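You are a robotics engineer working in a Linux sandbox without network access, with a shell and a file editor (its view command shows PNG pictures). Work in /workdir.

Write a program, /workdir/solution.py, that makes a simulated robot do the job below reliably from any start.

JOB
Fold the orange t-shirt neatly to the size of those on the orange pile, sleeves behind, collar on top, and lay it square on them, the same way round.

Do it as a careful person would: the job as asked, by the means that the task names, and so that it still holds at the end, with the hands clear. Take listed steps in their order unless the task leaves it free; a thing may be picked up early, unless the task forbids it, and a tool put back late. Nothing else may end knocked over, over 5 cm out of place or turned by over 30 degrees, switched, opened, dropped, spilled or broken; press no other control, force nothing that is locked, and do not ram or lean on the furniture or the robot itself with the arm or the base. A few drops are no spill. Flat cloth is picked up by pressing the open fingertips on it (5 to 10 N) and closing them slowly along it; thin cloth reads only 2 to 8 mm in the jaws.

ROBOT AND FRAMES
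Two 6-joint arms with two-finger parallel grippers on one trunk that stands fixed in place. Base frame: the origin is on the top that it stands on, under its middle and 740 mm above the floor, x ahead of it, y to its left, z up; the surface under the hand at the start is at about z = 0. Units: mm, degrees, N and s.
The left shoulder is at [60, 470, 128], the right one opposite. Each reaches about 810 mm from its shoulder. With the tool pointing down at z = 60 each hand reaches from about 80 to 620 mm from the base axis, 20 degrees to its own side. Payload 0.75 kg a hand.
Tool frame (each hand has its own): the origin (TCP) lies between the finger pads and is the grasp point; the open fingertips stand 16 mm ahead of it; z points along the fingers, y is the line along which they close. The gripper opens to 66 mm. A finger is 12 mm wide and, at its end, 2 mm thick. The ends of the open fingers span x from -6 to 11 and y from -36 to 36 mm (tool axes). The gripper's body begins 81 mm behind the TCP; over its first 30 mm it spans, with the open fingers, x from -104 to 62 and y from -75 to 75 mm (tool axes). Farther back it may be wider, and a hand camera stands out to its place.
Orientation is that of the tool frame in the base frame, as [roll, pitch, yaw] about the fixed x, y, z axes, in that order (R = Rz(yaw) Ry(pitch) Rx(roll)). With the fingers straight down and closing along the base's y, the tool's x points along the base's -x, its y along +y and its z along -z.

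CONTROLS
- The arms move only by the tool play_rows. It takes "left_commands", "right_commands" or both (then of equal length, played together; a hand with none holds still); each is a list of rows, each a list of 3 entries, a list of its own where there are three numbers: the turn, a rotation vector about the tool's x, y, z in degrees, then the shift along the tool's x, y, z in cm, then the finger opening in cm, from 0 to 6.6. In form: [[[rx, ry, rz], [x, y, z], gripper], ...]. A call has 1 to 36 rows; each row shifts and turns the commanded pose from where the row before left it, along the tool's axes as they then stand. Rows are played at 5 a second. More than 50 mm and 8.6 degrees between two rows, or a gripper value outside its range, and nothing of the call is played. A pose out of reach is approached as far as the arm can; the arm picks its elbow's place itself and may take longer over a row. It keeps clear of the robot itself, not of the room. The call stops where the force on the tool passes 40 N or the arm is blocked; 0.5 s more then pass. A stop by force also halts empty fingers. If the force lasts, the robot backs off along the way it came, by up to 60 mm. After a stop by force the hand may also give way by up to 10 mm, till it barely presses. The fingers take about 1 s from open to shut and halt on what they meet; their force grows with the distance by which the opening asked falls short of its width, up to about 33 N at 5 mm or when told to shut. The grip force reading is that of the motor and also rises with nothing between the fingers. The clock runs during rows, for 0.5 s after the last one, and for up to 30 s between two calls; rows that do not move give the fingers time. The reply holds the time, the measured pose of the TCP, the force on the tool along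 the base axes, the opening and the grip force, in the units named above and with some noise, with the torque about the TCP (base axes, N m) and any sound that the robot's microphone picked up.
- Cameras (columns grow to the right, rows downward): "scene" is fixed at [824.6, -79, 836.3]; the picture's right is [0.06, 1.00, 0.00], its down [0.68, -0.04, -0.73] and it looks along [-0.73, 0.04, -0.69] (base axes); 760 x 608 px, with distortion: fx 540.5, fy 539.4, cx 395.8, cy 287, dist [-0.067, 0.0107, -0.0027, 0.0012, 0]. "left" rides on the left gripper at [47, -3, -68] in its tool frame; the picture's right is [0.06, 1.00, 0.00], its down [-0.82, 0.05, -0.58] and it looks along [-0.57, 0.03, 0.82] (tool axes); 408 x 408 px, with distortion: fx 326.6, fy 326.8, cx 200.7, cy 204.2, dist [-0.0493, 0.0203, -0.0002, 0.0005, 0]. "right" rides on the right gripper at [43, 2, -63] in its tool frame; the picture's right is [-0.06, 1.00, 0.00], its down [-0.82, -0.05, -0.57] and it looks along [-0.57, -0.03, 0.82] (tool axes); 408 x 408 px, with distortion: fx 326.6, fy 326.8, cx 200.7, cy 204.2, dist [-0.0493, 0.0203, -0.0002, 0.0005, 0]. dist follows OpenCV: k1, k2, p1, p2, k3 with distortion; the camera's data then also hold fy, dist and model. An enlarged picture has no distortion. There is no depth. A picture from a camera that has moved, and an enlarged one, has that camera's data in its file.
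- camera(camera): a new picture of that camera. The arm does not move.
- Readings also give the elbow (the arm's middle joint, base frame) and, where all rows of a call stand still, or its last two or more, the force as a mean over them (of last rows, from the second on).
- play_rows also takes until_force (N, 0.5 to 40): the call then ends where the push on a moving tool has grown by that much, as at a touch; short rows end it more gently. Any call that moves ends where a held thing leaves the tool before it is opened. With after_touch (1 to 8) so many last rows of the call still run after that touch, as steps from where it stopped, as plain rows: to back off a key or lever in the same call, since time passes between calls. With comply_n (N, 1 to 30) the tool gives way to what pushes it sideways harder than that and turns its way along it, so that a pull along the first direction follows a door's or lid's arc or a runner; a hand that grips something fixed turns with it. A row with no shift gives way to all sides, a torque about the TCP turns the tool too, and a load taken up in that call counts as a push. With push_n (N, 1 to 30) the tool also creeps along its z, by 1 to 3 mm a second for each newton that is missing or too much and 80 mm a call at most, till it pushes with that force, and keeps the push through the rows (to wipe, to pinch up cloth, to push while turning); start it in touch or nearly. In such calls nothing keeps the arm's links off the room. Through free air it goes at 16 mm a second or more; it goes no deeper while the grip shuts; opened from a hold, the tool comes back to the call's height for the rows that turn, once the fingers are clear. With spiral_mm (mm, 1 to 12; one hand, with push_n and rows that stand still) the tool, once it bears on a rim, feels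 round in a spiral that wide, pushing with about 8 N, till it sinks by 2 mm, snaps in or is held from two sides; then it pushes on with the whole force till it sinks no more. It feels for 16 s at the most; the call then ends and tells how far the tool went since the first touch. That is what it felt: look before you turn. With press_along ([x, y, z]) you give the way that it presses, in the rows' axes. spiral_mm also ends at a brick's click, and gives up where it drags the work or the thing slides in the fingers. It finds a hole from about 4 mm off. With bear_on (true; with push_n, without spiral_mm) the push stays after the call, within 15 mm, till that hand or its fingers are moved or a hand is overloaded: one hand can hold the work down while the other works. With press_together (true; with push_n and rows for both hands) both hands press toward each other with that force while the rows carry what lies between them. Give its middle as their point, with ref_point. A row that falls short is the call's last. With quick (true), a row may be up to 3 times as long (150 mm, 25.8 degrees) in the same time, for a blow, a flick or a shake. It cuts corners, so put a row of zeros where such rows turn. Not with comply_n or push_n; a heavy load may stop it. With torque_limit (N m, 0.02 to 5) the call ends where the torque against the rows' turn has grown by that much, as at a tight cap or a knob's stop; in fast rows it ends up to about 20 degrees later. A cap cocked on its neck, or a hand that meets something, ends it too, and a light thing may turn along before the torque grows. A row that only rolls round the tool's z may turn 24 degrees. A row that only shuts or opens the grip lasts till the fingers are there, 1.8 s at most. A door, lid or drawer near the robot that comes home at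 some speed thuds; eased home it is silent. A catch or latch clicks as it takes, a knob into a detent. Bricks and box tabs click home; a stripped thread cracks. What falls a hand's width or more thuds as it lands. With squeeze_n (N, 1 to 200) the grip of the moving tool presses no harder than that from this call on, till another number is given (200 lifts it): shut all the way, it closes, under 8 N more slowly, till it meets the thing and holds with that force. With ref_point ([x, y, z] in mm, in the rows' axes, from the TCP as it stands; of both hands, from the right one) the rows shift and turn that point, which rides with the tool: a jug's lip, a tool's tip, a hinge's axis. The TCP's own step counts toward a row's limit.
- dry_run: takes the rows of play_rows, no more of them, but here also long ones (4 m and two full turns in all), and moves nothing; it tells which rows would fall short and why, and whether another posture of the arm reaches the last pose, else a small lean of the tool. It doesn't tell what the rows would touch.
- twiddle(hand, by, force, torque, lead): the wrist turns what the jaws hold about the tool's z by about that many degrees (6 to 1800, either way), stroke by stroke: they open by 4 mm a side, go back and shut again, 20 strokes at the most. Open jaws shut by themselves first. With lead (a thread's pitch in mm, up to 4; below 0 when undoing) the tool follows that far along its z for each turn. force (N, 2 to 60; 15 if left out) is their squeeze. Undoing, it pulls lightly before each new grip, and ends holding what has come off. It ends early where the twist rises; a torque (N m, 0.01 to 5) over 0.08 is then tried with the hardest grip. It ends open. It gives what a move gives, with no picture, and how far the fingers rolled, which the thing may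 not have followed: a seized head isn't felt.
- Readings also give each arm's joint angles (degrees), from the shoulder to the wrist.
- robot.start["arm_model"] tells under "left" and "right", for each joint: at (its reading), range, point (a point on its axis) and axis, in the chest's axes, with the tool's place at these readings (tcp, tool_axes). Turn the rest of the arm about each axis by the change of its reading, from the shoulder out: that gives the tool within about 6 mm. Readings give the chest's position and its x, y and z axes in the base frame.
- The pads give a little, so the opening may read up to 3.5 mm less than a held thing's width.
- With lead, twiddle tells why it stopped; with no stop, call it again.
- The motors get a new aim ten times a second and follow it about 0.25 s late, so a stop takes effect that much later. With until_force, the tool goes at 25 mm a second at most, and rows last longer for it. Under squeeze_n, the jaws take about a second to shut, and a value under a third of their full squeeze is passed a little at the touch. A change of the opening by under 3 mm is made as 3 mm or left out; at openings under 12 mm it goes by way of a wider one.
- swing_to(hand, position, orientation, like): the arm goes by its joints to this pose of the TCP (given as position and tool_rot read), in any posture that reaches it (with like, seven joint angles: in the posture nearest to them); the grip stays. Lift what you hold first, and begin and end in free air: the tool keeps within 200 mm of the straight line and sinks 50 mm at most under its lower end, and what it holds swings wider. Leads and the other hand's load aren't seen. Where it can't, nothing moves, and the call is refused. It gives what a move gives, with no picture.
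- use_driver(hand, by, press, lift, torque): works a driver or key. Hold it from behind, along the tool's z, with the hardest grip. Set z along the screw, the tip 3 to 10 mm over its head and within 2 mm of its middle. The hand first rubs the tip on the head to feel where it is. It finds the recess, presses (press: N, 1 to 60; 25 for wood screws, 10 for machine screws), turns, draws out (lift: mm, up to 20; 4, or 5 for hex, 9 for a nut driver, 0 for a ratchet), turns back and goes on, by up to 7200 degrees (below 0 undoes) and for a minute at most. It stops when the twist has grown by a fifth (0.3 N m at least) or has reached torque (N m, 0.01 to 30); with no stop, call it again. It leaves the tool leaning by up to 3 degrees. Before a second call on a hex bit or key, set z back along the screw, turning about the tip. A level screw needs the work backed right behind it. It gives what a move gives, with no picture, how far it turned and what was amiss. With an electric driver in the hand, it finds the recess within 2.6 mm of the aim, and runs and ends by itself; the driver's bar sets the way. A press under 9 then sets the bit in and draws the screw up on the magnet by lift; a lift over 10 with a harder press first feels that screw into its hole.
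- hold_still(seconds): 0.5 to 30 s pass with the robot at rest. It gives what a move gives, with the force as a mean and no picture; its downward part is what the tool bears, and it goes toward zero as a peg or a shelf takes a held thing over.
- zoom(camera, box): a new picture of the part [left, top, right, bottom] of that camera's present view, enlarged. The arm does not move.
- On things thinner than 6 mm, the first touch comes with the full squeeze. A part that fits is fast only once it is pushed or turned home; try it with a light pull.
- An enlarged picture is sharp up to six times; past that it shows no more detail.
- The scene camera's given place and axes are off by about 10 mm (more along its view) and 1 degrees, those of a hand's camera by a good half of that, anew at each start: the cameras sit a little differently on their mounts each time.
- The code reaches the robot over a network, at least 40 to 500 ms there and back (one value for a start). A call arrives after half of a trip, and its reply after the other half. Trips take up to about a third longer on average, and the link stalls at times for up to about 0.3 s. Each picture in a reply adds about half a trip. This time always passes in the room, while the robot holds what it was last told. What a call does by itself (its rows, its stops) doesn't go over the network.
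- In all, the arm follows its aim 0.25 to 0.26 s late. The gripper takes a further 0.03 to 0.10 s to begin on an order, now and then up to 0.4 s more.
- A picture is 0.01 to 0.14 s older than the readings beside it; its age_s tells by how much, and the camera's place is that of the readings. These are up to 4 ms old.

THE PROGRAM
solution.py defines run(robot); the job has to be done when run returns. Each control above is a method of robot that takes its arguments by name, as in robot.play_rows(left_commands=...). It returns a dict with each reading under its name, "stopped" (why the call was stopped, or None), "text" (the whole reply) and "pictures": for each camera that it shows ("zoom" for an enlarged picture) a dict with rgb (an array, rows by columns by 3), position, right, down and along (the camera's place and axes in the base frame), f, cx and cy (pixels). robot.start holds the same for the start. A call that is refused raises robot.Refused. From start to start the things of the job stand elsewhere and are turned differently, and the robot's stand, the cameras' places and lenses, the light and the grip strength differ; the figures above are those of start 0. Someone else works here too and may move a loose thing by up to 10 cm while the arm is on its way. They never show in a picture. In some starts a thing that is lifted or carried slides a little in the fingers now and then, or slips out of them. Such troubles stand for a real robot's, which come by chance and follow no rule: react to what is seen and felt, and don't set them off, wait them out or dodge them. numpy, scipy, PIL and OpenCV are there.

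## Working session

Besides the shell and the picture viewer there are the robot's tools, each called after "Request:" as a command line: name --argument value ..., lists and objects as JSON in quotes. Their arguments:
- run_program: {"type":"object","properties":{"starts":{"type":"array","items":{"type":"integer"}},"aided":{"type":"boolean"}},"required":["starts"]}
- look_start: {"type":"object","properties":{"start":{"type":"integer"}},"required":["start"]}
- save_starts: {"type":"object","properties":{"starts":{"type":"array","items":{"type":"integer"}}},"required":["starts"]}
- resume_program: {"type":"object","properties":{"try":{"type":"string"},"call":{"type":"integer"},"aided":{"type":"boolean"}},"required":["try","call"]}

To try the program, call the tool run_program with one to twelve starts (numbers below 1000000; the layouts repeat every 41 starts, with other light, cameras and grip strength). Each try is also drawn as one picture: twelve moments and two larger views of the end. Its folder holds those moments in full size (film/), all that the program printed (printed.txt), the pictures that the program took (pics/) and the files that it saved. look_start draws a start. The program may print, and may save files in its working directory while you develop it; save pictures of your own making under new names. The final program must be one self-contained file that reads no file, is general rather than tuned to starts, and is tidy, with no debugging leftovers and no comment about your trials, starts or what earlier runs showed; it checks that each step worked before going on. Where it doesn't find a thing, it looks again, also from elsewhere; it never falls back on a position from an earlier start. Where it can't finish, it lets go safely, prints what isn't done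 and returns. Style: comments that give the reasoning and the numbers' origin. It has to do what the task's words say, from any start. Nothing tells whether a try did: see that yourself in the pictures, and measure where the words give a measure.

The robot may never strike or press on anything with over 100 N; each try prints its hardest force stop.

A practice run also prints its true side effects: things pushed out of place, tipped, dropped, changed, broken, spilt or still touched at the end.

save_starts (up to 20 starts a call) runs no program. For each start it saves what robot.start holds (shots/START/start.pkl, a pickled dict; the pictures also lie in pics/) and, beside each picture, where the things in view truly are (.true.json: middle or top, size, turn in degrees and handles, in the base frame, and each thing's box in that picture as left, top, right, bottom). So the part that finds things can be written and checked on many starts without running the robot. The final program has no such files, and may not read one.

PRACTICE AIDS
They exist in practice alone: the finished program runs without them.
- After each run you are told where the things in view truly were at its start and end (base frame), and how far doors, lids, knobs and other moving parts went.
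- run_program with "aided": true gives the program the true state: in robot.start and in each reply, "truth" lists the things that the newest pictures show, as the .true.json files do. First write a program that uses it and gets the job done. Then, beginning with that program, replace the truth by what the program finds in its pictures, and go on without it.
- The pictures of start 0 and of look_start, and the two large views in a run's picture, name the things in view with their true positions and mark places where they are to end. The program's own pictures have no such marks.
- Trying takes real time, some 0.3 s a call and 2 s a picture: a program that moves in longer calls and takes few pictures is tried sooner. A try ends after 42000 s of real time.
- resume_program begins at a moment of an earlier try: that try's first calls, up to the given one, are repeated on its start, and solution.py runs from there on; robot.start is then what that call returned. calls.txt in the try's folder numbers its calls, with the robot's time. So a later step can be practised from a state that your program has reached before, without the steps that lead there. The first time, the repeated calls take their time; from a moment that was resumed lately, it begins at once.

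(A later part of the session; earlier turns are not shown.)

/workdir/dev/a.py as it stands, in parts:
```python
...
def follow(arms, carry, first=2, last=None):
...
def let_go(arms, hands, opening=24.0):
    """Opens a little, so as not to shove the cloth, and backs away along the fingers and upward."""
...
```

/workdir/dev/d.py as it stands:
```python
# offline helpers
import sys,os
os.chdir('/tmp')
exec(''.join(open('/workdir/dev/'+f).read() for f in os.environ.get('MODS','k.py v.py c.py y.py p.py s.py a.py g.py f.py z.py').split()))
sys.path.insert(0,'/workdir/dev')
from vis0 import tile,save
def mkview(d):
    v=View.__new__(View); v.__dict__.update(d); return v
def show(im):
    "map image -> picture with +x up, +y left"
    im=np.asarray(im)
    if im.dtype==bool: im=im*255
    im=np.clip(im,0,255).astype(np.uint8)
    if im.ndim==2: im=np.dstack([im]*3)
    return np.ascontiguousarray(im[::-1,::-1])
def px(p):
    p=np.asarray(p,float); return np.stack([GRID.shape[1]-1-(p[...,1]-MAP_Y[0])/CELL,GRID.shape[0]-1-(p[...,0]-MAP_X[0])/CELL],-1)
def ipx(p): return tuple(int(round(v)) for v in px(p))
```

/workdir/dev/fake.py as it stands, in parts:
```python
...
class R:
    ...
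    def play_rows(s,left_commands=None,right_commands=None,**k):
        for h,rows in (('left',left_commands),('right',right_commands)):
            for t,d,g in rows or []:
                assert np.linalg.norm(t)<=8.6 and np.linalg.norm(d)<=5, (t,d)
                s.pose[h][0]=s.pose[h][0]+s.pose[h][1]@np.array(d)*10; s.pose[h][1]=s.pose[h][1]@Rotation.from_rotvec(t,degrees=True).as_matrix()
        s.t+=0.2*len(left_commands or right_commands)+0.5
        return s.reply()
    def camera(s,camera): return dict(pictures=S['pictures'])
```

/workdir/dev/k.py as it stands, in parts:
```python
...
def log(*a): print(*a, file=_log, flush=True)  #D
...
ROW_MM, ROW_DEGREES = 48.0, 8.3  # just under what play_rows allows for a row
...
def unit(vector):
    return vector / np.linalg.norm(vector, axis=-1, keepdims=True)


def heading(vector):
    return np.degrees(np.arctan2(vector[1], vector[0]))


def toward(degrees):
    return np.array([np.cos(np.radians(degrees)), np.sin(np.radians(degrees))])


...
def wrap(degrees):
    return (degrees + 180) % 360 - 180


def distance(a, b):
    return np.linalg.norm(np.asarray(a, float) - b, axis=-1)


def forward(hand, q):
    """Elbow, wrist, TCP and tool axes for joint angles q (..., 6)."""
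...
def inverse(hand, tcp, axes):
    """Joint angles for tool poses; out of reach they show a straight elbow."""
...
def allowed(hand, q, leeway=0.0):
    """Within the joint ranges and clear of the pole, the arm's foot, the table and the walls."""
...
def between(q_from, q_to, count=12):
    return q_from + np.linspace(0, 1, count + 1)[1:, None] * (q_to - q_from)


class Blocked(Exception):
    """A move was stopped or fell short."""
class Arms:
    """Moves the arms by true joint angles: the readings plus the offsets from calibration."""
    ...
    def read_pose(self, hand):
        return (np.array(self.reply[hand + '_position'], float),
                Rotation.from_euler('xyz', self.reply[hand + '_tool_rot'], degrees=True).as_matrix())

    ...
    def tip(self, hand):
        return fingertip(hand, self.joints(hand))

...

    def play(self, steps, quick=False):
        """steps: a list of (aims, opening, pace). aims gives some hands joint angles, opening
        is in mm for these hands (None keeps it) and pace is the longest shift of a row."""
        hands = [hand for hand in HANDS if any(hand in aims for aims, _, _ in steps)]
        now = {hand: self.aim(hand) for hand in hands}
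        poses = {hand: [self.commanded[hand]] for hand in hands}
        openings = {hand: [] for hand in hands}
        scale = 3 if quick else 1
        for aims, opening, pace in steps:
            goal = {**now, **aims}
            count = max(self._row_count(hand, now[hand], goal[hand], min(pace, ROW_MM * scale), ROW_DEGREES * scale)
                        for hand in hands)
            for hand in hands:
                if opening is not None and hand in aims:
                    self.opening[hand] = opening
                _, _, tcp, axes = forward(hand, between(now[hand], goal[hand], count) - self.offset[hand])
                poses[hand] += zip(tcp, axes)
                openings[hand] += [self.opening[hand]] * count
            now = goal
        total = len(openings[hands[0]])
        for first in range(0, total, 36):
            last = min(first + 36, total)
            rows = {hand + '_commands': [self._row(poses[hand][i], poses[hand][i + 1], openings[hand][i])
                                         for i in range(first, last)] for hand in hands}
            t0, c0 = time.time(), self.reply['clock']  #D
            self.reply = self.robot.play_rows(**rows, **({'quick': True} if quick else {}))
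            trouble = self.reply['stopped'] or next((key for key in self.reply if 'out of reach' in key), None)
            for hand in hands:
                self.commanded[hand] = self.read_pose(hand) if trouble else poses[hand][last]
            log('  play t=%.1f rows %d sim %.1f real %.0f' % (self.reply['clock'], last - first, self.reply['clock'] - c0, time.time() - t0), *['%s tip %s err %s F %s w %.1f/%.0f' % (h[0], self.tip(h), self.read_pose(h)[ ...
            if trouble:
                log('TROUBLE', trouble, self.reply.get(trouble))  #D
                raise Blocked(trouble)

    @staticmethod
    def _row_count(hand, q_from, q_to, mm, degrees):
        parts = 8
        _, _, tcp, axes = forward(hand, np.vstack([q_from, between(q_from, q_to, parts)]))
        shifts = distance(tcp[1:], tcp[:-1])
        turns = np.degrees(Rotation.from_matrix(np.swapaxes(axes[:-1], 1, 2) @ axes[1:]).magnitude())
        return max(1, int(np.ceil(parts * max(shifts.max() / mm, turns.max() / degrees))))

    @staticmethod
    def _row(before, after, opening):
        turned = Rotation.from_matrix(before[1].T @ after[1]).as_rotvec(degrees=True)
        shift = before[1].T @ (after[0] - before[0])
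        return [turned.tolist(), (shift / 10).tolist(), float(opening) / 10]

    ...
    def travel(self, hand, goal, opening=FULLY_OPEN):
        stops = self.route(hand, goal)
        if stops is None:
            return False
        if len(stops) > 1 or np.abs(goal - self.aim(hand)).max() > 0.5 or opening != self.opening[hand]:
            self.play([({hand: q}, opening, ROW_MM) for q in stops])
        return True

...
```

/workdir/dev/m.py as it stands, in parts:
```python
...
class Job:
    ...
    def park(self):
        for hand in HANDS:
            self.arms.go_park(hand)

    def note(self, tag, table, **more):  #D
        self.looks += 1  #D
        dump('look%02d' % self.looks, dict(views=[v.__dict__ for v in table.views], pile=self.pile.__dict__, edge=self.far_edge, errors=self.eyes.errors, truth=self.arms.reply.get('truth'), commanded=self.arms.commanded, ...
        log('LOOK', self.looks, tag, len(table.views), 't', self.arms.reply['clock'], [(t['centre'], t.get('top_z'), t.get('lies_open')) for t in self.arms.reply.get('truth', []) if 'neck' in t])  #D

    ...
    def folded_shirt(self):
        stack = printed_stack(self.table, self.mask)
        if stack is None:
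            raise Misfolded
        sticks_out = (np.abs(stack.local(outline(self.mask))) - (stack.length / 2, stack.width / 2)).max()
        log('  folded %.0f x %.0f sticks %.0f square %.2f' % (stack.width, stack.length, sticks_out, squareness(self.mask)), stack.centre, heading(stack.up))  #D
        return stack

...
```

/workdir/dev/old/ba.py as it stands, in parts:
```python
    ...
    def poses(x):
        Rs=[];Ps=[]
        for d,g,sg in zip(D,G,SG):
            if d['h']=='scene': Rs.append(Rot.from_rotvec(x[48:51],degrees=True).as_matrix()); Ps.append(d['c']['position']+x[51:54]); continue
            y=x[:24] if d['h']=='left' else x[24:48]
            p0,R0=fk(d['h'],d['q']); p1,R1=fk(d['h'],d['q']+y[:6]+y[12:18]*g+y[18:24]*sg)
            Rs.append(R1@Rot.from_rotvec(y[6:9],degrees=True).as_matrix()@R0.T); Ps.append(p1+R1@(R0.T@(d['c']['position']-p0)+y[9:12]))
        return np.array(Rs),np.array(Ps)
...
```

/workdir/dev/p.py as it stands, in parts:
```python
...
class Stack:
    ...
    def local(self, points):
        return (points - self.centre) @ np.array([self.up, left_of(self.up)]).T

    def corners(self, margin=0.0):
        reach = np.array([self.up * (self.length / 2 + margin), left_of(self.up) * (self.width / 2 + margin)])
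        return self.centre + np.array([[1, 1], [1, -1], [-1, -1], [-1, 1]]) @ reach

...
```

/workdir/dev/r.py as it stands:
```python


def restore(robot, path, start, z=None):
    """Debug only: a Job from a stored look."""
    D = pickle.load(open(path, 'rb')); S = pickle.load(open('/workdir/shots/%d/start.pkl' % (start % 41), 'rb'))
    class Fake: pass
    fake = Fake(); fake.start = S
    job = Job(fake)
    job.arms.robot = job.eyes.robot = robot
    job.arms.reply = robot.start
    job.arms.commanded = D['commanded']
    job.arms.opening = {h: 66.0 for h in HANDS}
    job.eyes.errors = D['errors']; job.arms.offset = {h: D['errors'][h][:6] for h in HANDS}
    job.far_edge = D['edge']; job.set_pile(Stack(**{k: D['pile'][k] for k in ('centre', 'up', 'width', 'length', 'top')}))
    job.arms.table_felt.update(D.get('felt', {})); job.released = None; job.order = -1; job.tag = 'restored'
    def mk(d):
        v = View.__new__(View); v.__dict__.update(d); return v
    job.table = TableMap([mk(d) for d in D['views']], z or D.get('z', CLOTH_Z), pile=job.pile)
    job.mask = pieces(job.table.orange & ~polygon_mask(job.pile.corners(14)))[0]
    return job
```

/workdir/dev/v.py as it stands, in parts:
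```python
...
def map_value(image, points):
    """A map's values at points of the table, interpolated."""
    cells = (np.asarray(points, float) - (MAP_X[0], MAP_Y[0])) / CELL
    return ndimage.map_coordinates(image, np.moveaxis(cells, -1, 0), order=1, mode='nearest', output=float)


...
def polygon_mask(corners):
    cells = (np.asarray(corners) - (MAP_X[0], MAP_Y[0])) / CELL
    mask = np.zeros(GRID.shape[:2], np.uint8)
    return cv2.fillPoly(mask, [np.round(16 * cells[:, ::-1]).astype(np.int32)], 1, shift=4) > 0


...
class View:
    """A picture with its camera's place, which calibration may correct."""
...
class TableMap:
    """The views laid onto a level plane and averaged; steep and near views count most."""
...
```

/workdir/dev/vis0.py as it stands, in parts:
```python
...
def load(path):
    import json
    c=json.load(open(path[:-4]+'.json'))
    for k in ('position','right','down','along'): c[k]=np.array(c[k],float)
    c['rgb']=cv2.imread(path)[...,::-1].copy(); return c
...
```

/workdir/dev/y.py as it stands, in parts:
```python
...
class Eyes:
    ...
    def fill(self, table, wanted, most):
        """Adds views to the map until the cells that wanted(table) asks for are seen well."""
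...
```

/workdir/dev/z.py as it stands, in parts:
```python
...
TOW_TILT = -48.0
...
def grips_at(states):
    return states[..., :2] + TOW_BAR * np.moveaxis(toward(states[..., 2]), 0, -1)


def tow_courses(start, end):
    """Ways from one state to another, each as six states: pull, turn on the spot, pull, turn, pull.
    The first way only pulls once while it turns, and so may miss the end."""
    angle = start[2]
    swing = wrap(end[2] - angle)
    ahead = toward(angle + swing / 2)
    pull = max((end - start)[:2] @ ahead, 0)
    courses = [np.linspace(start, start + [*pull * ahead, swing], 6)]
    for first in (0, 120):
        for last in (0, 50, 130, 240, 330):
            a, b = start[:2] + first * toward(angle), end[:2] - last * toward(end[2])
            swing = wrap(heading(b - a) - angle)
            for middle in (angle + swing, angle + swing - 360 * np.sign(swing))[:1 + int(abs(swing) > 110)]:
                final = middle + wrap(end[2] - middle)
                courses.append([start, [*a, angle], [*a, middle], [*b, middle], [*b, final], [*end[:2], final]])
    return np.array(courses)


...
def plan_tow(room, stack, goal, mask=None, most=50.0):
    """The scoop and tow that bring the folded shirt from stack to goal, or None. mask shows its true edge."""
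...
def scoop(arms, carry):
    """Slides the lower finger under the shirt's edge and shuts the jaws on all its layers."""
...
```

View /tmp/a.png

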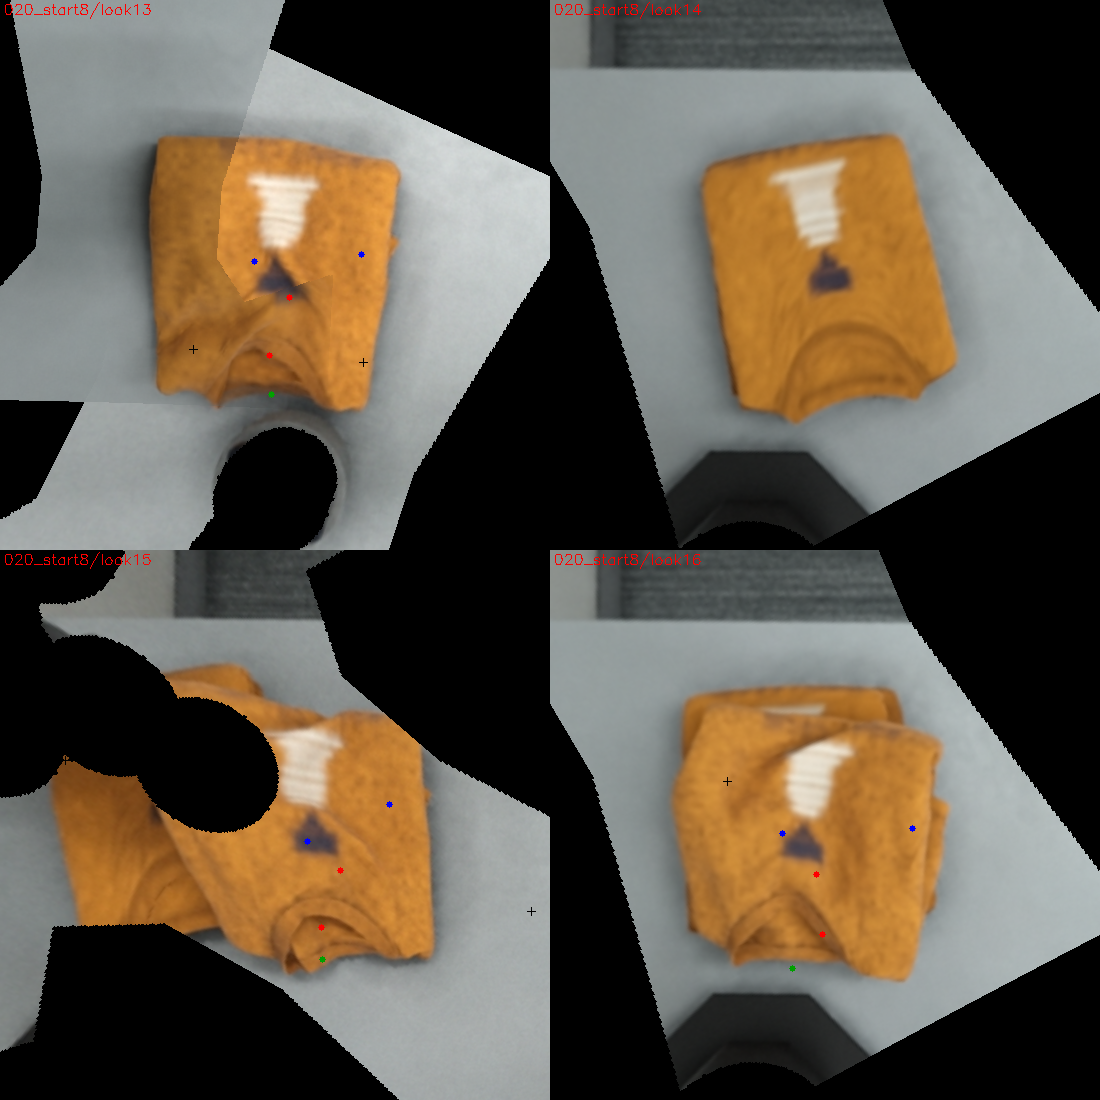

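View /workdir/runs/020_start8/film.png

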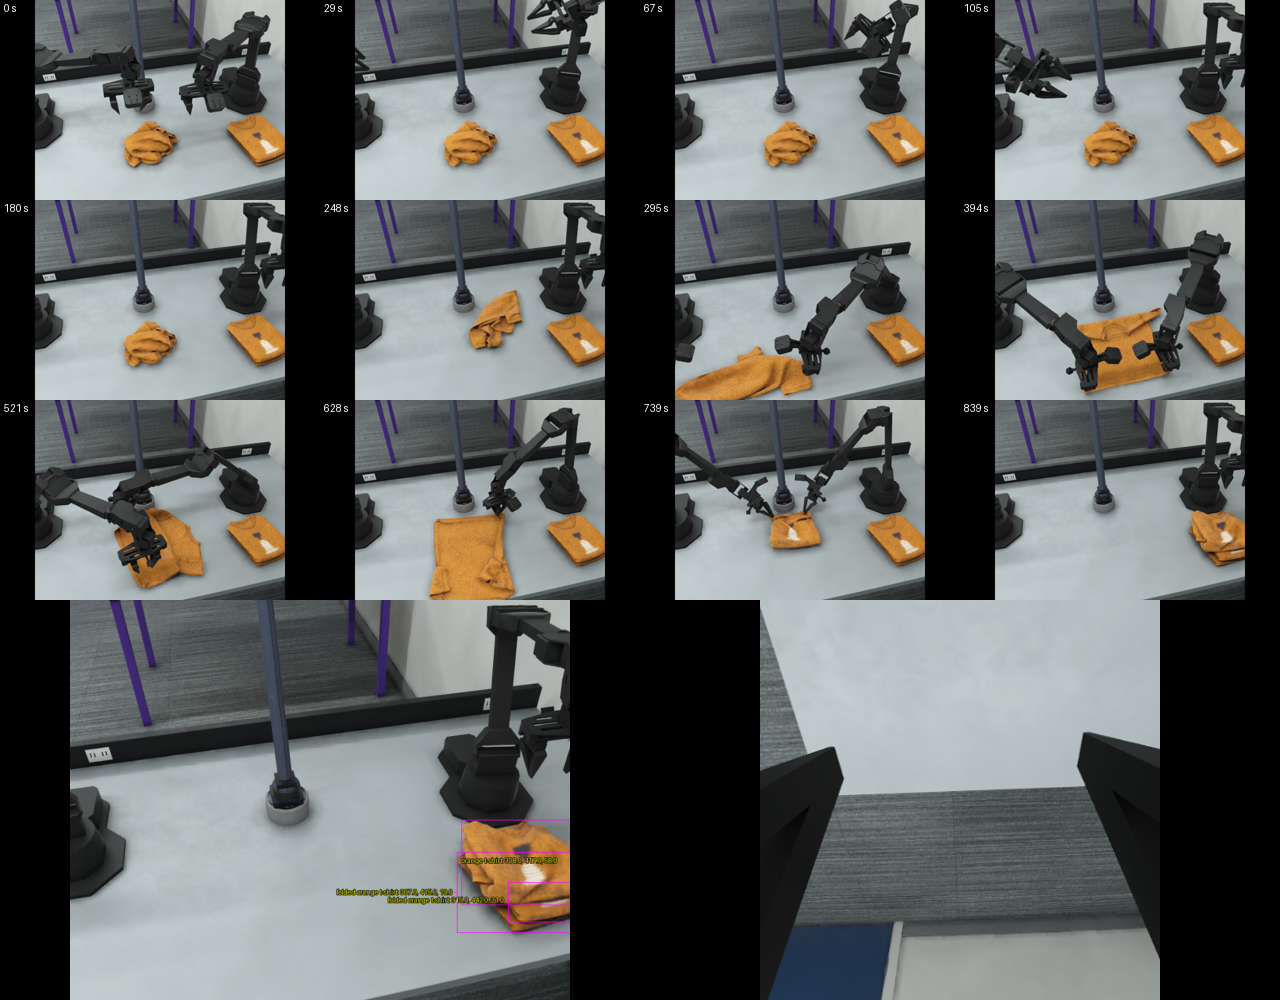

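```bash
cd /workdir/dev; python - <<'E'
s=open('k.py').read()
old=s[s.index("            count = max(self._row_count"):s.index("            now = goal\n")]
new='''            count = 1
            while True:
                ahead = {hand: forward(hand, between(now[hand], goal[hand], count) - self.offset[hand])[2:] for hand in hands}
                excess = max(self._excess(*ahead[hand], *poses[hand][-1], min(pace, ROW_MM)) for hand in hands)
                if excess <= 1:
                    break
                if count > 200:
                    raise Blocked('the arm is not where its joints say')
                count = int(np.ceil(count * excess))
            for hand in hands:
                if opening is not None and hand in aims:
                    self.opening[hand] = opening
                poses[hand] += zip(*ahead[hand])
                openings[hand] += [self.opening[hand]] * count
'''
s=s.replace(old,new)
old=s[s.index("    def _row_count("):s.index("    @staticmethod\n    def _row(")]
new='''    def _excess(tcp, axes, tcp_before, axes_before, mm):
        """How many times as long as allowed the longest of the rows through these poses is."""
        shifts = distance(tcp, np.vstack([tcp_before, tcp[:-1]]))
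        turns = Rotation.from_matrix(np.swapaxes(np.vstack([axes_before[None], axes[:-1]]), 1, 2) @ axes).magnitude()
        return max(shifts.max() / mm, np.degrees(turns.max()) / ROW_DEGREES)

'''
s=s.replace(old,new)
s=s.replace("def play(self, steps, quick=False):","def play(self, steps):").replace("        scale = 3 if quick else 1\n","").replace("self.robot.play_rows(**rows, **({'quick': True} if quick else {}))","self.robot.play_rows(**rows)")
open('k.py','w').write(s)
E
cat fake.py t7.py e11.py e11lib.py peeks.py; grep -n "LOOK" ../runs/014_start11/log.txt; tail -n 3 ../runs/020_start1/printed.txt; tail -n 3 ../runs/020_start1/log.txt | cut -c1-200
```

```text
# offline robot: follows commands exactly, returns stored pictures
import sys,os
os.chdir('/tmp'); exec(open('/workdir/solution.py').read())
S=pickle.load(open('/workdir/shots/11/start.pkl','rb'))
class R:
    start=dict(S)
    def __init__(s,cmd):
        s.pose={h:[np.array(cmd[h][0]),np.array(cmd[h][1])] for h in HANDS}; s.t=0; s.start=s.reply()
    def reply(s):
        r=dict(stopped=None,clock=s.t)
        for h in HANDS:
            r[h+'_position']=s.pose[h][0]; r[h+'_tool_rot']=Rotation.from_matrix(s.pose[h][1]).as_euler('xyz',degrees=True); r[h+'_width']=5; r[h+'_force']=[0,0,0]; r[h+'_finger_force']=0
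        return r
    def play_rows(s,left_commands=None,right_commands=None,**k):
        for h,rows in (('left',left_commands),('right',right_commands)):
            for t,d,g in rows or []:
                assert np.linalg.norm(t)<=8.6 and np.linalg.norm(d)<=5, (t,d)
                s.pose[h][0]=s.pose[h][0]+s.pose[h][1]@np.array(d)*10; s.pose[h][1]=s.pose[h][1]@Rotation.from_rotvec(t,degrees=True).as_matrix()
        s.t+=0.2*len(left_commands or right_commands)+0.5
        return s.reply()
    def camera(s,camera): return dict(pictures=S['pictures'])
exec(open('/workdir/dev/fake.py').read())
D=pickle.load(open('/workdir/runs/013_start11/look01.pkl','rb'))
job=restore(R(D['commanded']),'/workdir/runs/013_start11/look01.pkl',11)
fs=iter(range(1,6))
def look(expected,z=CLOTH_Z):
    D=pickle.load(open('/workdir/runs/014_start11/look%02d.pkl'%next(fs),'rb'))
    def mk(d):
        v = View.__new__(View); v.__dict__.update(d); return v
    job.table=TableMap([mk(d) for d in D['views']],z,pile=job.pile); job.mask=pieces(job.table.orange&~polygon_mask(job.pile.corners(14)))[0]
job.look=look; job.measure_pile=lambda:0
job.print_of=lambda e,z:(e.centre,toward(heading(e.up)+6))
job.put_on_pile(job.fold(job.spread()))


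def run(robot):
    job, table, mask = restore(robot, '/workdir/runs/014_start11/look05.pkl', 11)
    arms = job.arms
    table = TableMap(table.views, 15.0, pile=job.pile)
    pack = printed_stack(table, mask)
    log('ref', print_place(table, mask))
    angle = heading(pack.up) + 90
    c = weight_centre(pack); edge = c + toward(angle) * edge_at(mask, c, toward(angle))
    grip = edge - SCOOP_BITE * toward(angle)
    g1 = grip + 150 * toward(angle); pivot = g1 - TOW_BAR * toward(angle)
    rows = [[*(grip + s * toward(angle)), 36, angle - 90, 0, TOW_TILT] for s in (20, 75, 150)]
    turns = [15, 30, 45, 60, 75, 90, 75, 60, 45, 30, 15, 0]
    rows += [[*(pivot + TOW_BAR * toward(angle + a)), 36, angle + a - 90, 0, TOW_TILT] for a in turns]
    carry = Carry({'right': np.vstack([scoop_rows(edge, angle), rows])}, SCOOP_OPENING, 22.0, skews=(0,))
    log(carry.possible, carry.paths)
    scoop(arms, carry)
    first = 3
    for last in (5, 6, 9, 12, 18):
        follow(arms, carry, first, last); first = last
        r = rows[last - 4]
        peek(job, np.array(r[:2]) - 70 * toward(r[3] + 90), 22.0, 'model %.0f tip %s' % (wrap(r[3]), arms.tip('right')))
    let_go(arms, ['right'], 40.0)
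    arms.go_park('right')
    peek(job, np.array(r[:2]) - 70 * toward(r[3] + 90), 15.0, 'end')


def peek(job, centre, z, tag):
    ring = np.array([centre + r * toward(a) for r in (40, 110) for a in range(0, 360, 45)])
    view = job.eyes.view_of(lifted(ring, z))
    table = TableMap([view], z)
    near = polygon_mask(ring[8:])
    found = print_place(table, ndimage.binary_fill_holes(table.orange) & near)
    job.looks += 1
    dump('peek%02d' % job.looks, dict(views=[view.__dict__], centre=centre, z=z, tag=tag, truth=job.arms.reply.get('truth')))
    log('PEEK', tag, found and (found[0], heading(found[1]).round(1)), [t for t in job.arms.reply.get('truth', []) if 'neck' in t])
    return found


def scoop_rows(edge, angle):
    return [[*(edge + (step - SCOOP_AHEAD) * toward(angle)), SCOOP_RISE, angle - 90, 0, SCOOP_TILT] for step in (SCOOP_RUN, -SCOOP_DEPTH)]
exec(open('/workdir/dev/d.py').read())
import glob
ims=[]
for d in sys.argv[3:]:
  for f in sorted(glob.glob(f'/workdir/runs/{d}/peek*.pkl')):
    D=pickle.load(open(f,'rb')); half,cell=190,float(sys.argv[1]); P=lifted(plane_grid((-half,half),(-half,half),cell)+D['centre'],D['z'])
    v=mkview(D['views'][0]); im=show(v.sample(v.rgb,P)); cv2.putText(im,d[3:]+f[-6:-4]+' '+D['tag'][:14],(3,14),0,.5,(255,0,0),1); ims.append(im)
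save('/tmp/a.png',tile(ims,int(sys.argv[2])))
19:LOOK 1 2 area 115376.0 t 393.1 [{'name': 'orange t-shirt', 'centre': [336.0, -40.0, 6.0], 'corners': [[116.0, -183.0, 6.0], [473.0, -210.0, 9.0], [521.0, 75.0, 5.0], [134.0, 130.0, 6.0]], 'top_z': 32.0, 'own_corners': [[116.0, -183.0, 6.0], [134.0, 130.0, 6.0], [431.0, 42.0, 20.0], [439.0, -179.0, 1.0]], 'lies_open': 0.78, 'neck': [528.0, -12.0, 5.0]}]
38:LOOK 2 2 area 110724.0 t 423.6 [{'name': 'orange t-shirt', 'centre': [335.0, -43.0, 6.0], 'corners': [[108.0, 39.0, 4.0], [110.0, -177.0, 5.0], [471.0, -210.0, 10.0], [521.0, 75.0, 5.0]], 'top_z': 32.0, 'own_corners': [[110.0, -177.0, 5.0], [138.0, -9.0, 19.0], [430.0, 42.0, 20.0], [438.0, -179.0, 1.0]], 'lies_open': 0.73, 'neck': [528.0, -12.0, 4.0]}]
56:LOOK 3 2 area 87148.0 t 455.2 [{'name': 'orange t-shirt', 'centre': [338.0, -27.0, 9.0], 'corners': [[108.0, 39.0, 5.0], [142.0, -189.0, 5.0], [520.0, -106.0, 3.0], [524.0, 68.0, 5.0]], 'top_z': 41.0, 'own_corners': [[142.0, -189.0, 5.0], [139.0, -10.0, 18.0], [432.0, 38.0, 20.0], [437.0, -70.0, 14.0]], 'lies_open': 0.58, 'neck': [529.0, -18.0, 6.0]}]
72:LOOK 4 1 area 76368.0 t 486.2 [{'name': 'orange t-shirt', 'centre': [338.0, -22.0, 9.0], 'corners': [[107.0, 29.0, 5.0], [121.0, -90.0, 13.0], [520.0, -106.0, 3.0], [524.0, 68.0, 5.0]], 'top_z': 42.0, 'own_corners': [[148.0, -83.0, 25.0], [139.0, -19.0, 15.0], [431.0, 39.0, 20.0], [437.0, -69.0, 15.0]], 'lies_open': 0.51, 'neck': [529.0, -18.0, 5.0]}]
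91:LOOK 5 2 area 43172.0 t 529.4 [{'name': 'orange t-shirt', 'centre': [201.0, -19.0, 16.0], 'corners': [[92.0, -101.0, 3.0], [291.0, -117.0, 30.0], [291.0, 75.0, 16.0], [84.0, 64.0, 16.0]], 'top_z': 45.0, 'own_corners': [[147.0, -76.0, 14.0], [150.0, -7.0, 11.0], [201.0, 83.0, 1.0], [188.0, -79.0, 19.0]], 'lies_open': 0.28, 'neck': [76.0, -15.0, 2.0]}]
107:PILE LOOK [{'name': 'orange t-shirt', 'centre': [306.0, 407.0, 40.0], 'corners': [[253.0, 550.0, 62.0], [248.0, 248.0, 9.0], [381.0, 310.0, 23.0], [349.0, 558.0, 76.0]], 'top_z': 86.0, 'own_corners': [[263.0, 277.0, 24.0], [224.0, 352.0, 18.0], [357.0, 525.0, 45.0], [279.0, 284.0, 27.0]], 'lies_open': 0.35, 'neck': [233.0, 517.0, 45.0]}]
Refused: row 12 steps farther than a row can; nothing moved
  play t=348.8 rows 4 sim 1.5 real 9 l tip [130.7 148.5  86.5] err [ 1.2  5.6 -5.6] F [ 0.3  0.4 -4.7] w 28.4/0 r tip [ 132.5 -147.8   86.5] err [ 2.8 -4.  -5.3] F [ 0.9 -0.5 -3.6] w 27.8/0
  play t=351.6 rows 11 sim 2.8 real 2 l tip [301.5 418.6 264.5] err [ 1.6 -1.2 -5.9] F [-0.5 -0.1 -4.4] w 66.1/0
  play t=354.4 rows 11 sim 2.8 real 2 r tip [ 297.6 -421.2  263.4] err [-2.4 -1.3 -6.7] F [ 0.5 -0.2 -4.3] w 65.8/0
```

```bash
cd /workdir/dev; cat ../runs/019_start11/log.txt | cut -c1-220 | head -40; sed -n 250,256p ../runs/014_start11/calls.txt | cut -c1-200; cat looks.py sc.py
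```

```text
ref (array([206.9, -26.3]), array([-1.,  0.]))
True {'right': array([[ 44.4, -13.6, 145.3,  85.3,  36.1, -24.7],
       [ 44.4,   5.1, 150.2, 115.3,  40.6, -62.5],
       [ 56.2,  12.1, 138. , 123.3,  33.3, -59.4],
       [ 52.7,   2.9, 141.7, 101.4,  27.6, -40.1],
       [ 43.4,  -3.2, 149.8,  95.9,  33.1, -42.6],
       [ 24.1, -10.2, 157.9,  81.3,  43.5, -44.7],
       [ 18.7,   2.9, 141.7,  64.6,  55.2, -45.2],
       [ 19.8,  14.5, 123.6,  53.2,  65.9, -44. ],
       [ 23.5,  25.8, 104. ,  45. ,  77.5, -43. ],
       [ 28.5,  37.6,  82.3,  39.2,  90.4, -42.5],
       [ 34. ,  51.4,  55.8,  35.5, 105.7, -41.7],
       [ 38.5,  55.9,  43.8,  33.8, 105.6, -46.2],
       [ 34. ,  51.4,  55.8,  35.5, 105.7, -41.7],
       [ 28.5,  37.6,  82.3,  39.2,  90.4, -42.5],
       [ 23.5,  25.8, 104. ,  45. ,  77.5, -43. ],
       [ 19.8,  14.5, 123.6,  53.2,  65.9, -44. ],
       [ 18.7,   2.9, 141.7,  64.6,  55.2, -45.2],
       [ 24.1, -10.2, 157.9,  81.3,  43.5, -44.7]])}
  play t=536.1 rows 28 sim 6.7 real 4 l tip [300.7 419.5 269.4] err [ 0.7 -0.3 -0.5] F [ 4.8 -1.7  3. ] w 66.1/0
  play t=539.5 rows 14 sim 3.4 real 2 r tip [ 209.5 -145.   114.7] err [1.8 0.4 4.1] F [ 1.6 -0.3  2.4] w 60.0/0
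  play t=540.7 rows 3 sim 1.2 real 1 r tip [ 210.  -143.6   52.3] err [2.4 1.8 4.7] F [1.1 0.9 2.2] w 60.0/0
  play t=542.0 rows 3 sim 1.3 real 1 r tip [ 210.5 -145.4   28.2] err [5.1 1.8 7.4] F [ 0.  -7.8 13.2] w 59.4/0
  play t=543.2 rows 3 sim 1.2 real 1 r tip [ 207.5 -135.    30.2] err [-0.2 -2.4 -2. ] F [-1.4 -1.4 -2.7] w 60.0/0
glide [0.1 2.4 0.1]
  play t=544.2 rows 2 sim 1.0 real 1 r tip [ 207.8 -121.    33.7] err [ 0.2 -2.4  1.4] F [-2.  -3.5  2.3] w 60.0/0
glide [-0.3  1.2 -3.5]
  play t=545.2 rows 2 sim 1.0 real 1 r tip [ 207.9 -107.9   31.1] err [ 0.6 -2.8  1.6] F [-1.9 -3.4  2.4] w 60.0/0
glide [-0.5  1.  -0.8]
  play t=546.3 rows 2 sim 1.1 real 1 r tip [208.  -94.2  30.3] err [ 1.  -2.5  1.5] F [-2.6 -4.3  2.5] w 60.0/0
glide [-0.6  0.2 -0. ]
  play t=547.3 rows 2 sim 1.0 real 4 r tip [207.7 -82.   30.9] err [ 1.  -3.2  2.1] F [-0.8 -3.4  1.1] w 60.0/0
glide [-0.4  0.8 -0.7]
  play t=548.3 rows 2 sim 1.0 real 8 r tip [208.5 -69.   30.3] err [ 2.1 -3.4  2.1] F [-1.4 -4.   1.9] w 60.0/0
glide [-1.3  0.6 -0.1]
  play t=550.0 rows 1 sim 1.7 real 18 r tip [209.  -67.7  30.3] err [ 2.5 -2.1  2.1] F [-1.1 -1.9  1.5] w 7.0/33
  play t=551.8 rows 6 sim 1.8 real 24 r tip [ 209.9 -164.8   35.9] err [ 2.1  2.3 -0.1] F [ 2.2  4.  -2.1] w 7.0/33
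  play t=555.5 rows 15 sim 3.7 real 47 l tip [152.6  18.6 438.7] err [-2.6  2.9 -3.9] F [-2.   4.3 -4.5] w 66.1/0
  play t=556.4 rows 1 sim 0.9 real 9 l tip [152.9  17.8 439.6] err [-2.3  2.1 -3.1] F [-2.   4.9 -4.2] w 66.1/0
PEEK model -180 tip [ 209.9 -164.8   35.9] None [{'name': 'orange t-shirt', 'centre': [204.0, -111.0, 19.0], 'corners': [[104.0, -201.0, 1.0], [285.0, -213.0, 38.0], [300.0, -20.0, 18.0], [88.0, -26.0, 13.0]], 'top_z': 6
250 520.2 s play_rows
251 525.7 s play_rows
252 526.6 s play_rows
253 526.7 s camera
254 528.5 s play_rows
255 529.4 s play_rows
256 529.5 s camera
exec(open('/workdir/dev/d.py').read())
import glob
def load_look(f,z=CLOTH_Z):
    D=pickle.load(open(f,'rb')); p=Stack(**{k:D['pile'][k] for k in ('centre','up','width','length','top')})
    return D,p,TableMap([mkview(d) for d in D['views']],z,pile=p)
def crop_look(f,half=150,scale=1.0):
    D,p,T=load_look(f); im=show(T.colour)
    m=pieces(T.orange&~polygon_mask(p.corners(14)))[0]
    for t in D['truth'] or []:
        if 'own_corners' in t:
            for k,c in enumerate(t['own_corners']): cv2.circle(im,ipx(c[:2]),3,(255,0,0) if k<2 else (0,0,255),-1)
            cv2.circle(im,ipx(t['neck'][:2]),3,(0,160,0),-1)
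    for g in D.get('marks',[]): cv2.drawMarker(im,ipx(g),(0,0,0),cv2.MARKER_CROSS,8)
    o=outline(m); c=ipx((o.min(0)+o.max(0))/2)
    im=np.pad(im,((300,300),(300,300),(0,0)))[c[1]+300-half:c[1]+300+half,c[0]+300-half:c[0]+300+half].copy()
    im=cv2.resize(im,None,fx=scale,fy=scale,interpolation=cv2.INTER_AREA if scale<1 else cv2.INTER_CUBIC)
    cv2.putText(im,f.split('_start')[1].replace('/look',':')[:-4]+' %.0f'%(area(m)/1000),(3,14),0,.5,(255,0,0),1)
    return im
if __name__=='__main__':
    run=sys.argv[1]; first=int(sys.argv[2]); n=int(sys.argv[3]); scale=float(sys.argv[4]); ims=[]
    ds=[f'/workdir/runs/{run}_start{s}' for s in sys.argv[5:]] or sorted(glob.glob(f'/workdir/runs/{run}_*'))
    for d in ds:
        fs=sorted(glob.glob(d+'/look*.pkl'))[first-1:first-1+n]
        ims+=[crop_look(f,160,scale) for f in fs]
        if n<8 and len(ds)>6: ims+=[np.zeros((10,10,3),np.uint8)]*(n-len(fs))
        else: ims+=[np.zeros((10,10,3),np.uint8)]*(-len(fs)%min(n,7))
    cols=n*max(1,int(1600/(320*scale*n))) if n<8 else 7
    save('/tmp/a.png',tile(ims,cols))
import sys,glob,cv2,numpy as np
sys.path.insert(0,'/workdir/dev')
from vis0 import tile,save
# sc.py RUN_startS l t r b scale cols nums...
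d=sys.argv[1]; l,t,r,b=map(int,sys.argv[2:6]); s=float(sys.argv[6]); cols=int(sys.argv[7]); ims=[]
fs=[f for n in sys.argv[8:] for f in glob.glob(f'/workdir/runs/{d}/pics/{int(n):03d}_*.png')] or sorted(glob.glob(f'/workdir/runs/{d}/pics/*scene.png'))
for f in fs:
    im=cv2.imread(f)[:,:,::-1]
    if 'scene' in f: im=im[t:b,l:r]
    im=cv2.resize(im,None,fx=s,fy=s,interpolation=cv2.INTER_CUBIC).copy(); cv2.putText(im,f.split('/')[-1][:-4],(3,14),0,.5,(255,0,0),1); ims.append(im)
save('/tmp/a.png',tile(ims,cols))
```

```bash
cd /workdir/dev; cat > e12lib.py <<'E'


def aim_camera(job, hand, place, target):
    pic = pickle.load(open('/workdir/shots/11/start.pkl', 'rb'))
    class A:
        reply = pic
    tcp, axes = Arms.read_pose(A, hand)
    view = View(pic['pictures'][hand], hand, {})
    mount, mount_axes = (view.position - tcp) @ axes, axes.T @ view.axes
    along = unit(np.array(target, float) - place); right = unit(np.cross(along, [0, 0, 1.0])); down = np.cross(along, right)
    tool = np.array([right, down, along]).T @ mount_axes.T
    q = inverse(hand, np.array(place, float) - tool @ mount, tool)
    log('camera posture', q, allowed(hand, q))
    return q


def snap(job, hand, tag):
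    r = job.arms.robot.camera(camera=hand)
    log('SNAP', tag, [(t['name'][:3], t['centre'], t.get('yaw'), t.get('top_z')) for t in r.get('truth', [])])


def top_look(job, tag, z=55.0):
    job.park()
    table = job.eyes.fill(TableMap(z=z), lambda seen: polygon_mask(job.pile.corners(30)), 1)
    job.note(tag, table, centre=job.pile.centre)
    log('TRUTH', job.arms.reply.get('truth'))
    return table
E
cat > e12.py <<'E'


LEADS = np.array([270.0])


def tow_rows(room, states):
    grips, top = grips_at(states), room.pile.top
    gaps = map_value(room.to_pile, grips)
    to_end = np.cumsum(np.r_[0, distance(grips[1:], grips[:-1])[::-1]])[::-1]
    rail_gaps = map_value(room.to_pile, grips + 110 * toward(states[:, 2]).T)
    z = np.maximum(np.interp(gaps, [-40, 30, 110, 160], [top + 80, top + 65, top + 30, 36]), np.interp(rail_gaps, [80, 140], [top + 22, 36]))
    z = np.minimum(z, top + 30 + 1.1 * to_end)
    return np.array([[*grip, height, angle - 90, 0, TOW_TILT] for grip, height, angle in zip(grips, z, states[:, 2])])


def run(robot):
    job = restore(robot, '/workdir/runs/014_start11/look05.pkl', 11, 15.0)
    arms = job.arms
    stack = job.folded_shirt()
    carry = plan_tow(job.room, stack, job.pile, job.mask)
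    log(carry.ways, carry.states)
    scoop(arms, carry)
    log('grip', stack.local(arms.tip('left')[:2]), carry.hitch.grip)
    n = len(carry.paths['left'])
    follow(arms, carry, 3, n - 7)
    q = aim_camera(job, 'right', [520, 60, 230], [300, 400, 30])
    log(arms.travel('right', q))
    snap(job, 'right', 'start')
    for i in range(n - 7, n):
        follow(arms, carry, i, i + 1)
        snap(job, 'right', i)
    let_go(arms, ['left'], 40.0)
    snap(job, 'right', 'free')
    top_look(job, 'final')
E
./build.sh k.py v.py c.py y.py p.py s.py a.py g.py f.py z.py m.py r.py e12lib.py e12.py
cat > t11.py <<'E'
exec(open('/workdir/dev/fake.py').read())
D=pickle.load(open(sys.argv[1] if len(sys.argv)>1 else '/workdir/runs/014_start11/look05.pkl','rb'))
run(R(D['commanded']))
E
rm -f /tmp/log.txt; OMP_NUM_THREADS=1 python t11.py; cut -c1-200 /tmp/log.txt | grep -v "play\|glide"
```

```text
2102 ../solution.py
pile {'centre': array([316.5, 475.5]), 'up': array([-0.9,  0.4]), 'width': np.float64(178.9471984568383), 'length': np.float64(222.1264667003566), 'top': 42.0} edge 590.0
places 10 s [(19, array([310.,   0.]), np.float64(0.0)), (20, array([310., -20.]), np.float64(0.0)), (23, array([310.,  40.]), np.float64(0.0))]
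  folded 186 x 228 sticks 14 square 0.86 [186.  -18.9] 179.82961544509746
{'left': array([[206.3,  94.2,  25.4, 359.8,   0. , -55. ],
       [206.1,  38.2,  25.4, 359.8,   0. , -55. ],
       [206.3,  88.1,  36. , 359.8,   0. , -48. ],
       [206.4, 128.1,  36. , 359.8,   0. , -48. ],
       [206.5, 168.1,  39.5, 359.8,   0. , -48. ],
       [242.7, 163.9,  48.7, 347.1,   0. , -48. ],
       [251.3, 201.5,  64. , 347.1,   0. , -48. ],
       [259.9, 239.1,  64. , 347.1,   0. , -48. ],
       [268.4, 276.6,  73.1, 347.1,   0. , -48. ],
       [277. , 314.2,  89.2, 347.1,   0. , -48. ],
       [285.6, 351.7, 105.2, 347.1,   0. , -48. ],
       [294.2, 389.3, 113.9, 347.1,   0. , -48. ],
       [302.7, 426.9, 121.8, 347.1,   0. , -48. ],
       [311.3, 464.4, 122. , 347.1,   0. , -48. ],
       [319.9, 502. , 122. , 347.1,   0. , -48. ],
       [328.4, 539.6, 113.2, 347.1,   0. , -48. ],
       [363.8, 527.1,  72. , 334.1,   0. , -48. ]])} [[ 205.7 -116.9  449.8]
 [ 205.8  -76.9  449.8]
 [ 205.9  -36.9  449.8]
 [ 206.     3.1  449.8]
 [ 206.     3.1  437.1]
 [ 214.6   40.6  437.1]
 [ 223.2   78.2  437.1]
 [ 231.7  115.8  437.1]
 [ 240.3  153.3  437.1]
 [ 248.9  190.9  437.1]
 [ 257.5  228.4  437.1]
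 [ 266.   266.   437.1]
 [ 274.6  303.6  437.1]
 [ 283.2  341.1  437.1]
 [ 291.7  378.7  437.1]
 [ 291.7  378.7  424.1]]
grip [-20.  -57.2] [-20.  -67.1]
camera posture [39.1 75.9 11.2 98.6 83.5 88.5] False
False
SNAP start []
SNAP 11 []
SNAP 12 []
SNAP 13 []
SNAP 14 []
SNAP 15 []
SNAP 16 []
SNAP 17 []
SNAP free []
LOOK 1 final 1 t 34.7 []
TRUTH None
```

```bash
cd /workdir/dev; python - <<'E'
s=open('e12.py').read()
s=s.replace("def run(robot):","""def tow_courses(start, end):
    angle = start[2]; courses = []
    for first in (0, 40):
        for last in (330, 380):
            a, b = start[:2] + first * toward(angle), end[:2] - last * toward(end[2])
            middle = angle + wrap(heading(b - a) - angle)
            final = middle + wrap(end[2] - middle)
            courses.append([start, [*a, angle], [*a, middle], [*b, middle], [*b, final], [*end[:2], final]])
    return np.array(courses)


def run(robot):""").replace("[520, 60, 230]","[450, 10, 250]").replace("job.mask)\n","job.mask, 200)\n")
open('e12.py','w').write(s)
E
./build.sh k.py v.py c.py y.py p.py s.py a.py g.py f.py z.py m.py r.py e12lib.py e12.py
sed -i 's/job.far_edge = D\[.edge.\]; job.set_pile(\(.*\))$/job.far_edge = D["edge"]; pile = \1\n    if plan: job.set_pile(pile)\n    else: job.pile, job.room = pile, Room(pile, job.far_edge)/; s/def restore(robot, path, start, z=None)/def restore(robot, path, start, z=None, plan=False)/' r.py
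./build.sh k.py v.py c.py y.py p.py s.py a.py g.py f.py z.py m.py r.py e12lib.py e12.py
rm -f /tmp/log.txt; OMP_NUM_THREADS=1 python t11.py; cut -c1-200 /tmp/log.txt | grep -v "play\|glide"
```

```text
2113 ../solution.py
2115 ../solution.py
  folded 186 x 228 sticks 14 square 0.86 [186.  -18.9] 179.82961544509746Traceback (most recent call last):
  File "/workdir/dev/t11.py", line 3, in <module>
    run(R(D['commanded']))
    ~~~^^^^^^^^^^^^^^^^^^^
  File "<string>", line 2102, in run
AttributeError: 'NoneType' object has no attribute 'ways'
```

```bash
cd /workdir/dev; sed -i 's/for last in (330, 380)/for last in (250, 270)/' e12.py; ./build.sh k.py v.py c.py y.py p.py s.py a.py g.py f.py z.py m.py r.py e12lib.py e12.py
rm -f /tmp/log.txt; OMP_NUM_THREADS=1 python t11.py; cut -c1-200 /tmp/log.txt | grep -v "play\|glide"
```

```text
2115 ../solution.py
  folded 186 x 228 sticks 14 square 0.86 [186.  -18.9] 179.82961544509746
{'left': array([[206.3,  94.2,  25.4, 359.8,   0. , -55. ],
       [206.1,  38.2,  25.4, 359.8,   0. , -55. ],
       [185. ,  46.8,  36. , 367.2,   0. , -48. ],
       [180.5,  82.9,  36. , 367.2,   0. , -48. ],
       [175.9, 119. ,  36. , 367.2,   0. , -48. ],
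       [171.4, 155.1,  36. , 367.2,   0. , -48. ],
       [166.8, 191.2,  37.2, 367.2,   0. , -48. ],
       [162.3, 227.3,  47.7, 367.2,   0. , -48. ],
       [157.7, 263.4,  57. , 367.2,   0. , -48. ],
       [153.2, 299.5,  57. , 367.2,   0. , -48. ],
       [184.9, 300.4,  57.8, 356.2,   0. , -48. ],
       [216.1, 295.3,  63.1, 345.1,   0. , -48. ],
       [245.9, 284.2,  64.6, 334.1,   0. , -48. ],
       [262.7, 318.9,  81.3, 334.1,   0. , -48. ],
       [279.6, 353.6,  97.9, 334.1,   0. , -48. ],
       [296.4, 388.3, 106.9, 334.1,   0. , -48. ],
       [313.3, 423. , 115. , 334.1,   0. , -48. ],
       [330.1, 457.7, 115. , 334.1,   0. , -48. ],
       [347. , 492.4, 107.4, 334.1,   0. , -48. ],
       [363.8, 527.1,  65. , 334.1,   0. , -48. ]])} [[ 205.7 -116.9  449.8]
 [ 205.7 -116.9  457.2]
 [ 201.1  -80.8  457.2]
 [ 196.6  -44.7  457.2]
 [ 192.    -8.6  457.2]
 [ 187.5   27.5  457.2]
 [ 182.9   63.6  457.2]
 [ 178.4   99.7  457.2]
 [ 173.8  135.8  457.2]
 [ 173.8  135.8  446.2]
 [ 173.8  135.8  435.1]
 [ 173.8  135.8  424.1]
 [ 190.7  170.5  424.1]
 [ 207.5  205.2  424.1]
 [ 224.3  239.9  424.1]
 [ 241.2  274.6  424.1]
 [ 258.   309.3  424.1]
 [ 274.9  344.   424.1]
 [ 291.7  378.7  424.1]]
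grip [-20.  -57.2] [-20.  -67.1]
camera posture [ 40.   53.6  50.4 102.2  73.7  69.5] True
True
SNAP start []
SNAP 14 []
SNAP 15 []
SNAP 16 []
SNAP 17 []
SNAP 18 []
SNAP 19 []
SNAP 20 []
SNAP free []
LOOK 1 final 1 t 43.1 []
TRUTH None
```

```bash
cd /workdir/dev; sed -i 's/^    if plan: job.set_pile(pile)/    pile.top = 42.0\n    if plan: job.set_pile(pile)/' r.py; sed -i 's/n - 7/n - 8/g' e12.py; ./build.sh k.py v.py c.py y.py p.py s.py a.py g.py f.py z.py m.py r.py e12lib.py e12.py
```

```text
2116 ../solution.py
```

Request:
resume_program --try "014_start11" --call 255 --aided true

```text
start 11: the program crashed; ended at 553 s after 11 calls; force stops 0; side effects: club tee is still touched; picture: runs/021_start11/film.png
truly, at the start (base frame, mm): orange t-shirt middle [423.0, -30.0, 28.0], its own corners (two of the hem, then the upper outer ends) [[484.0, -54.0, 2.0], [464.0, 36.0, 2.0], [437.0, 66.0, 1.0], [459.0, -116.0, 1.0]], the middle of its top edge [326.0, 0.0, 2.0], 21% lying open; folded orange t-shirt middle [316.0, 475.0, 31.0], turned 63.0 degrees; folded orange t-shirt middle [323.0, 476.0, 10.0], turned 61.0 degrees
truly, at the end (base frame, mm): orange t-shirt middle [152.0, 221.0, 30.0], its own corners (two of the hem, then the upper outer ends) [[97.0, 165.0, 14.0], [99.0, 238.0, 28.0], [152.0, 276.0, 56.0], [139.0, 160.0, 19.0]], the middle of its top edge [42.0, 239.0, 2.0], 26% lying open; folded orange t-shirt middle [316.0, 475.0, 31.0], turned 63.0 degrees; folded orange t-shirt middle [323.0, 476.0, 10.0], turned 61.0 degrees
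Traceback (most recent call last):
  File "solution.py", line 2107, in run
    follow(arms, carry, 3, n - 8)
    ~~~~~~^^^^^^^^^^^^^^^^^^^^^^^
  File "solution.py", line 1028, in follow
    arms.play(steps)
    ~~~~~~~~~^^^^^^^
  File "solution.py", line 242, in play
    raise Blocked(trouble)
<run_path>.Blocked: left hand out of reach, approached as far as the arm can
```

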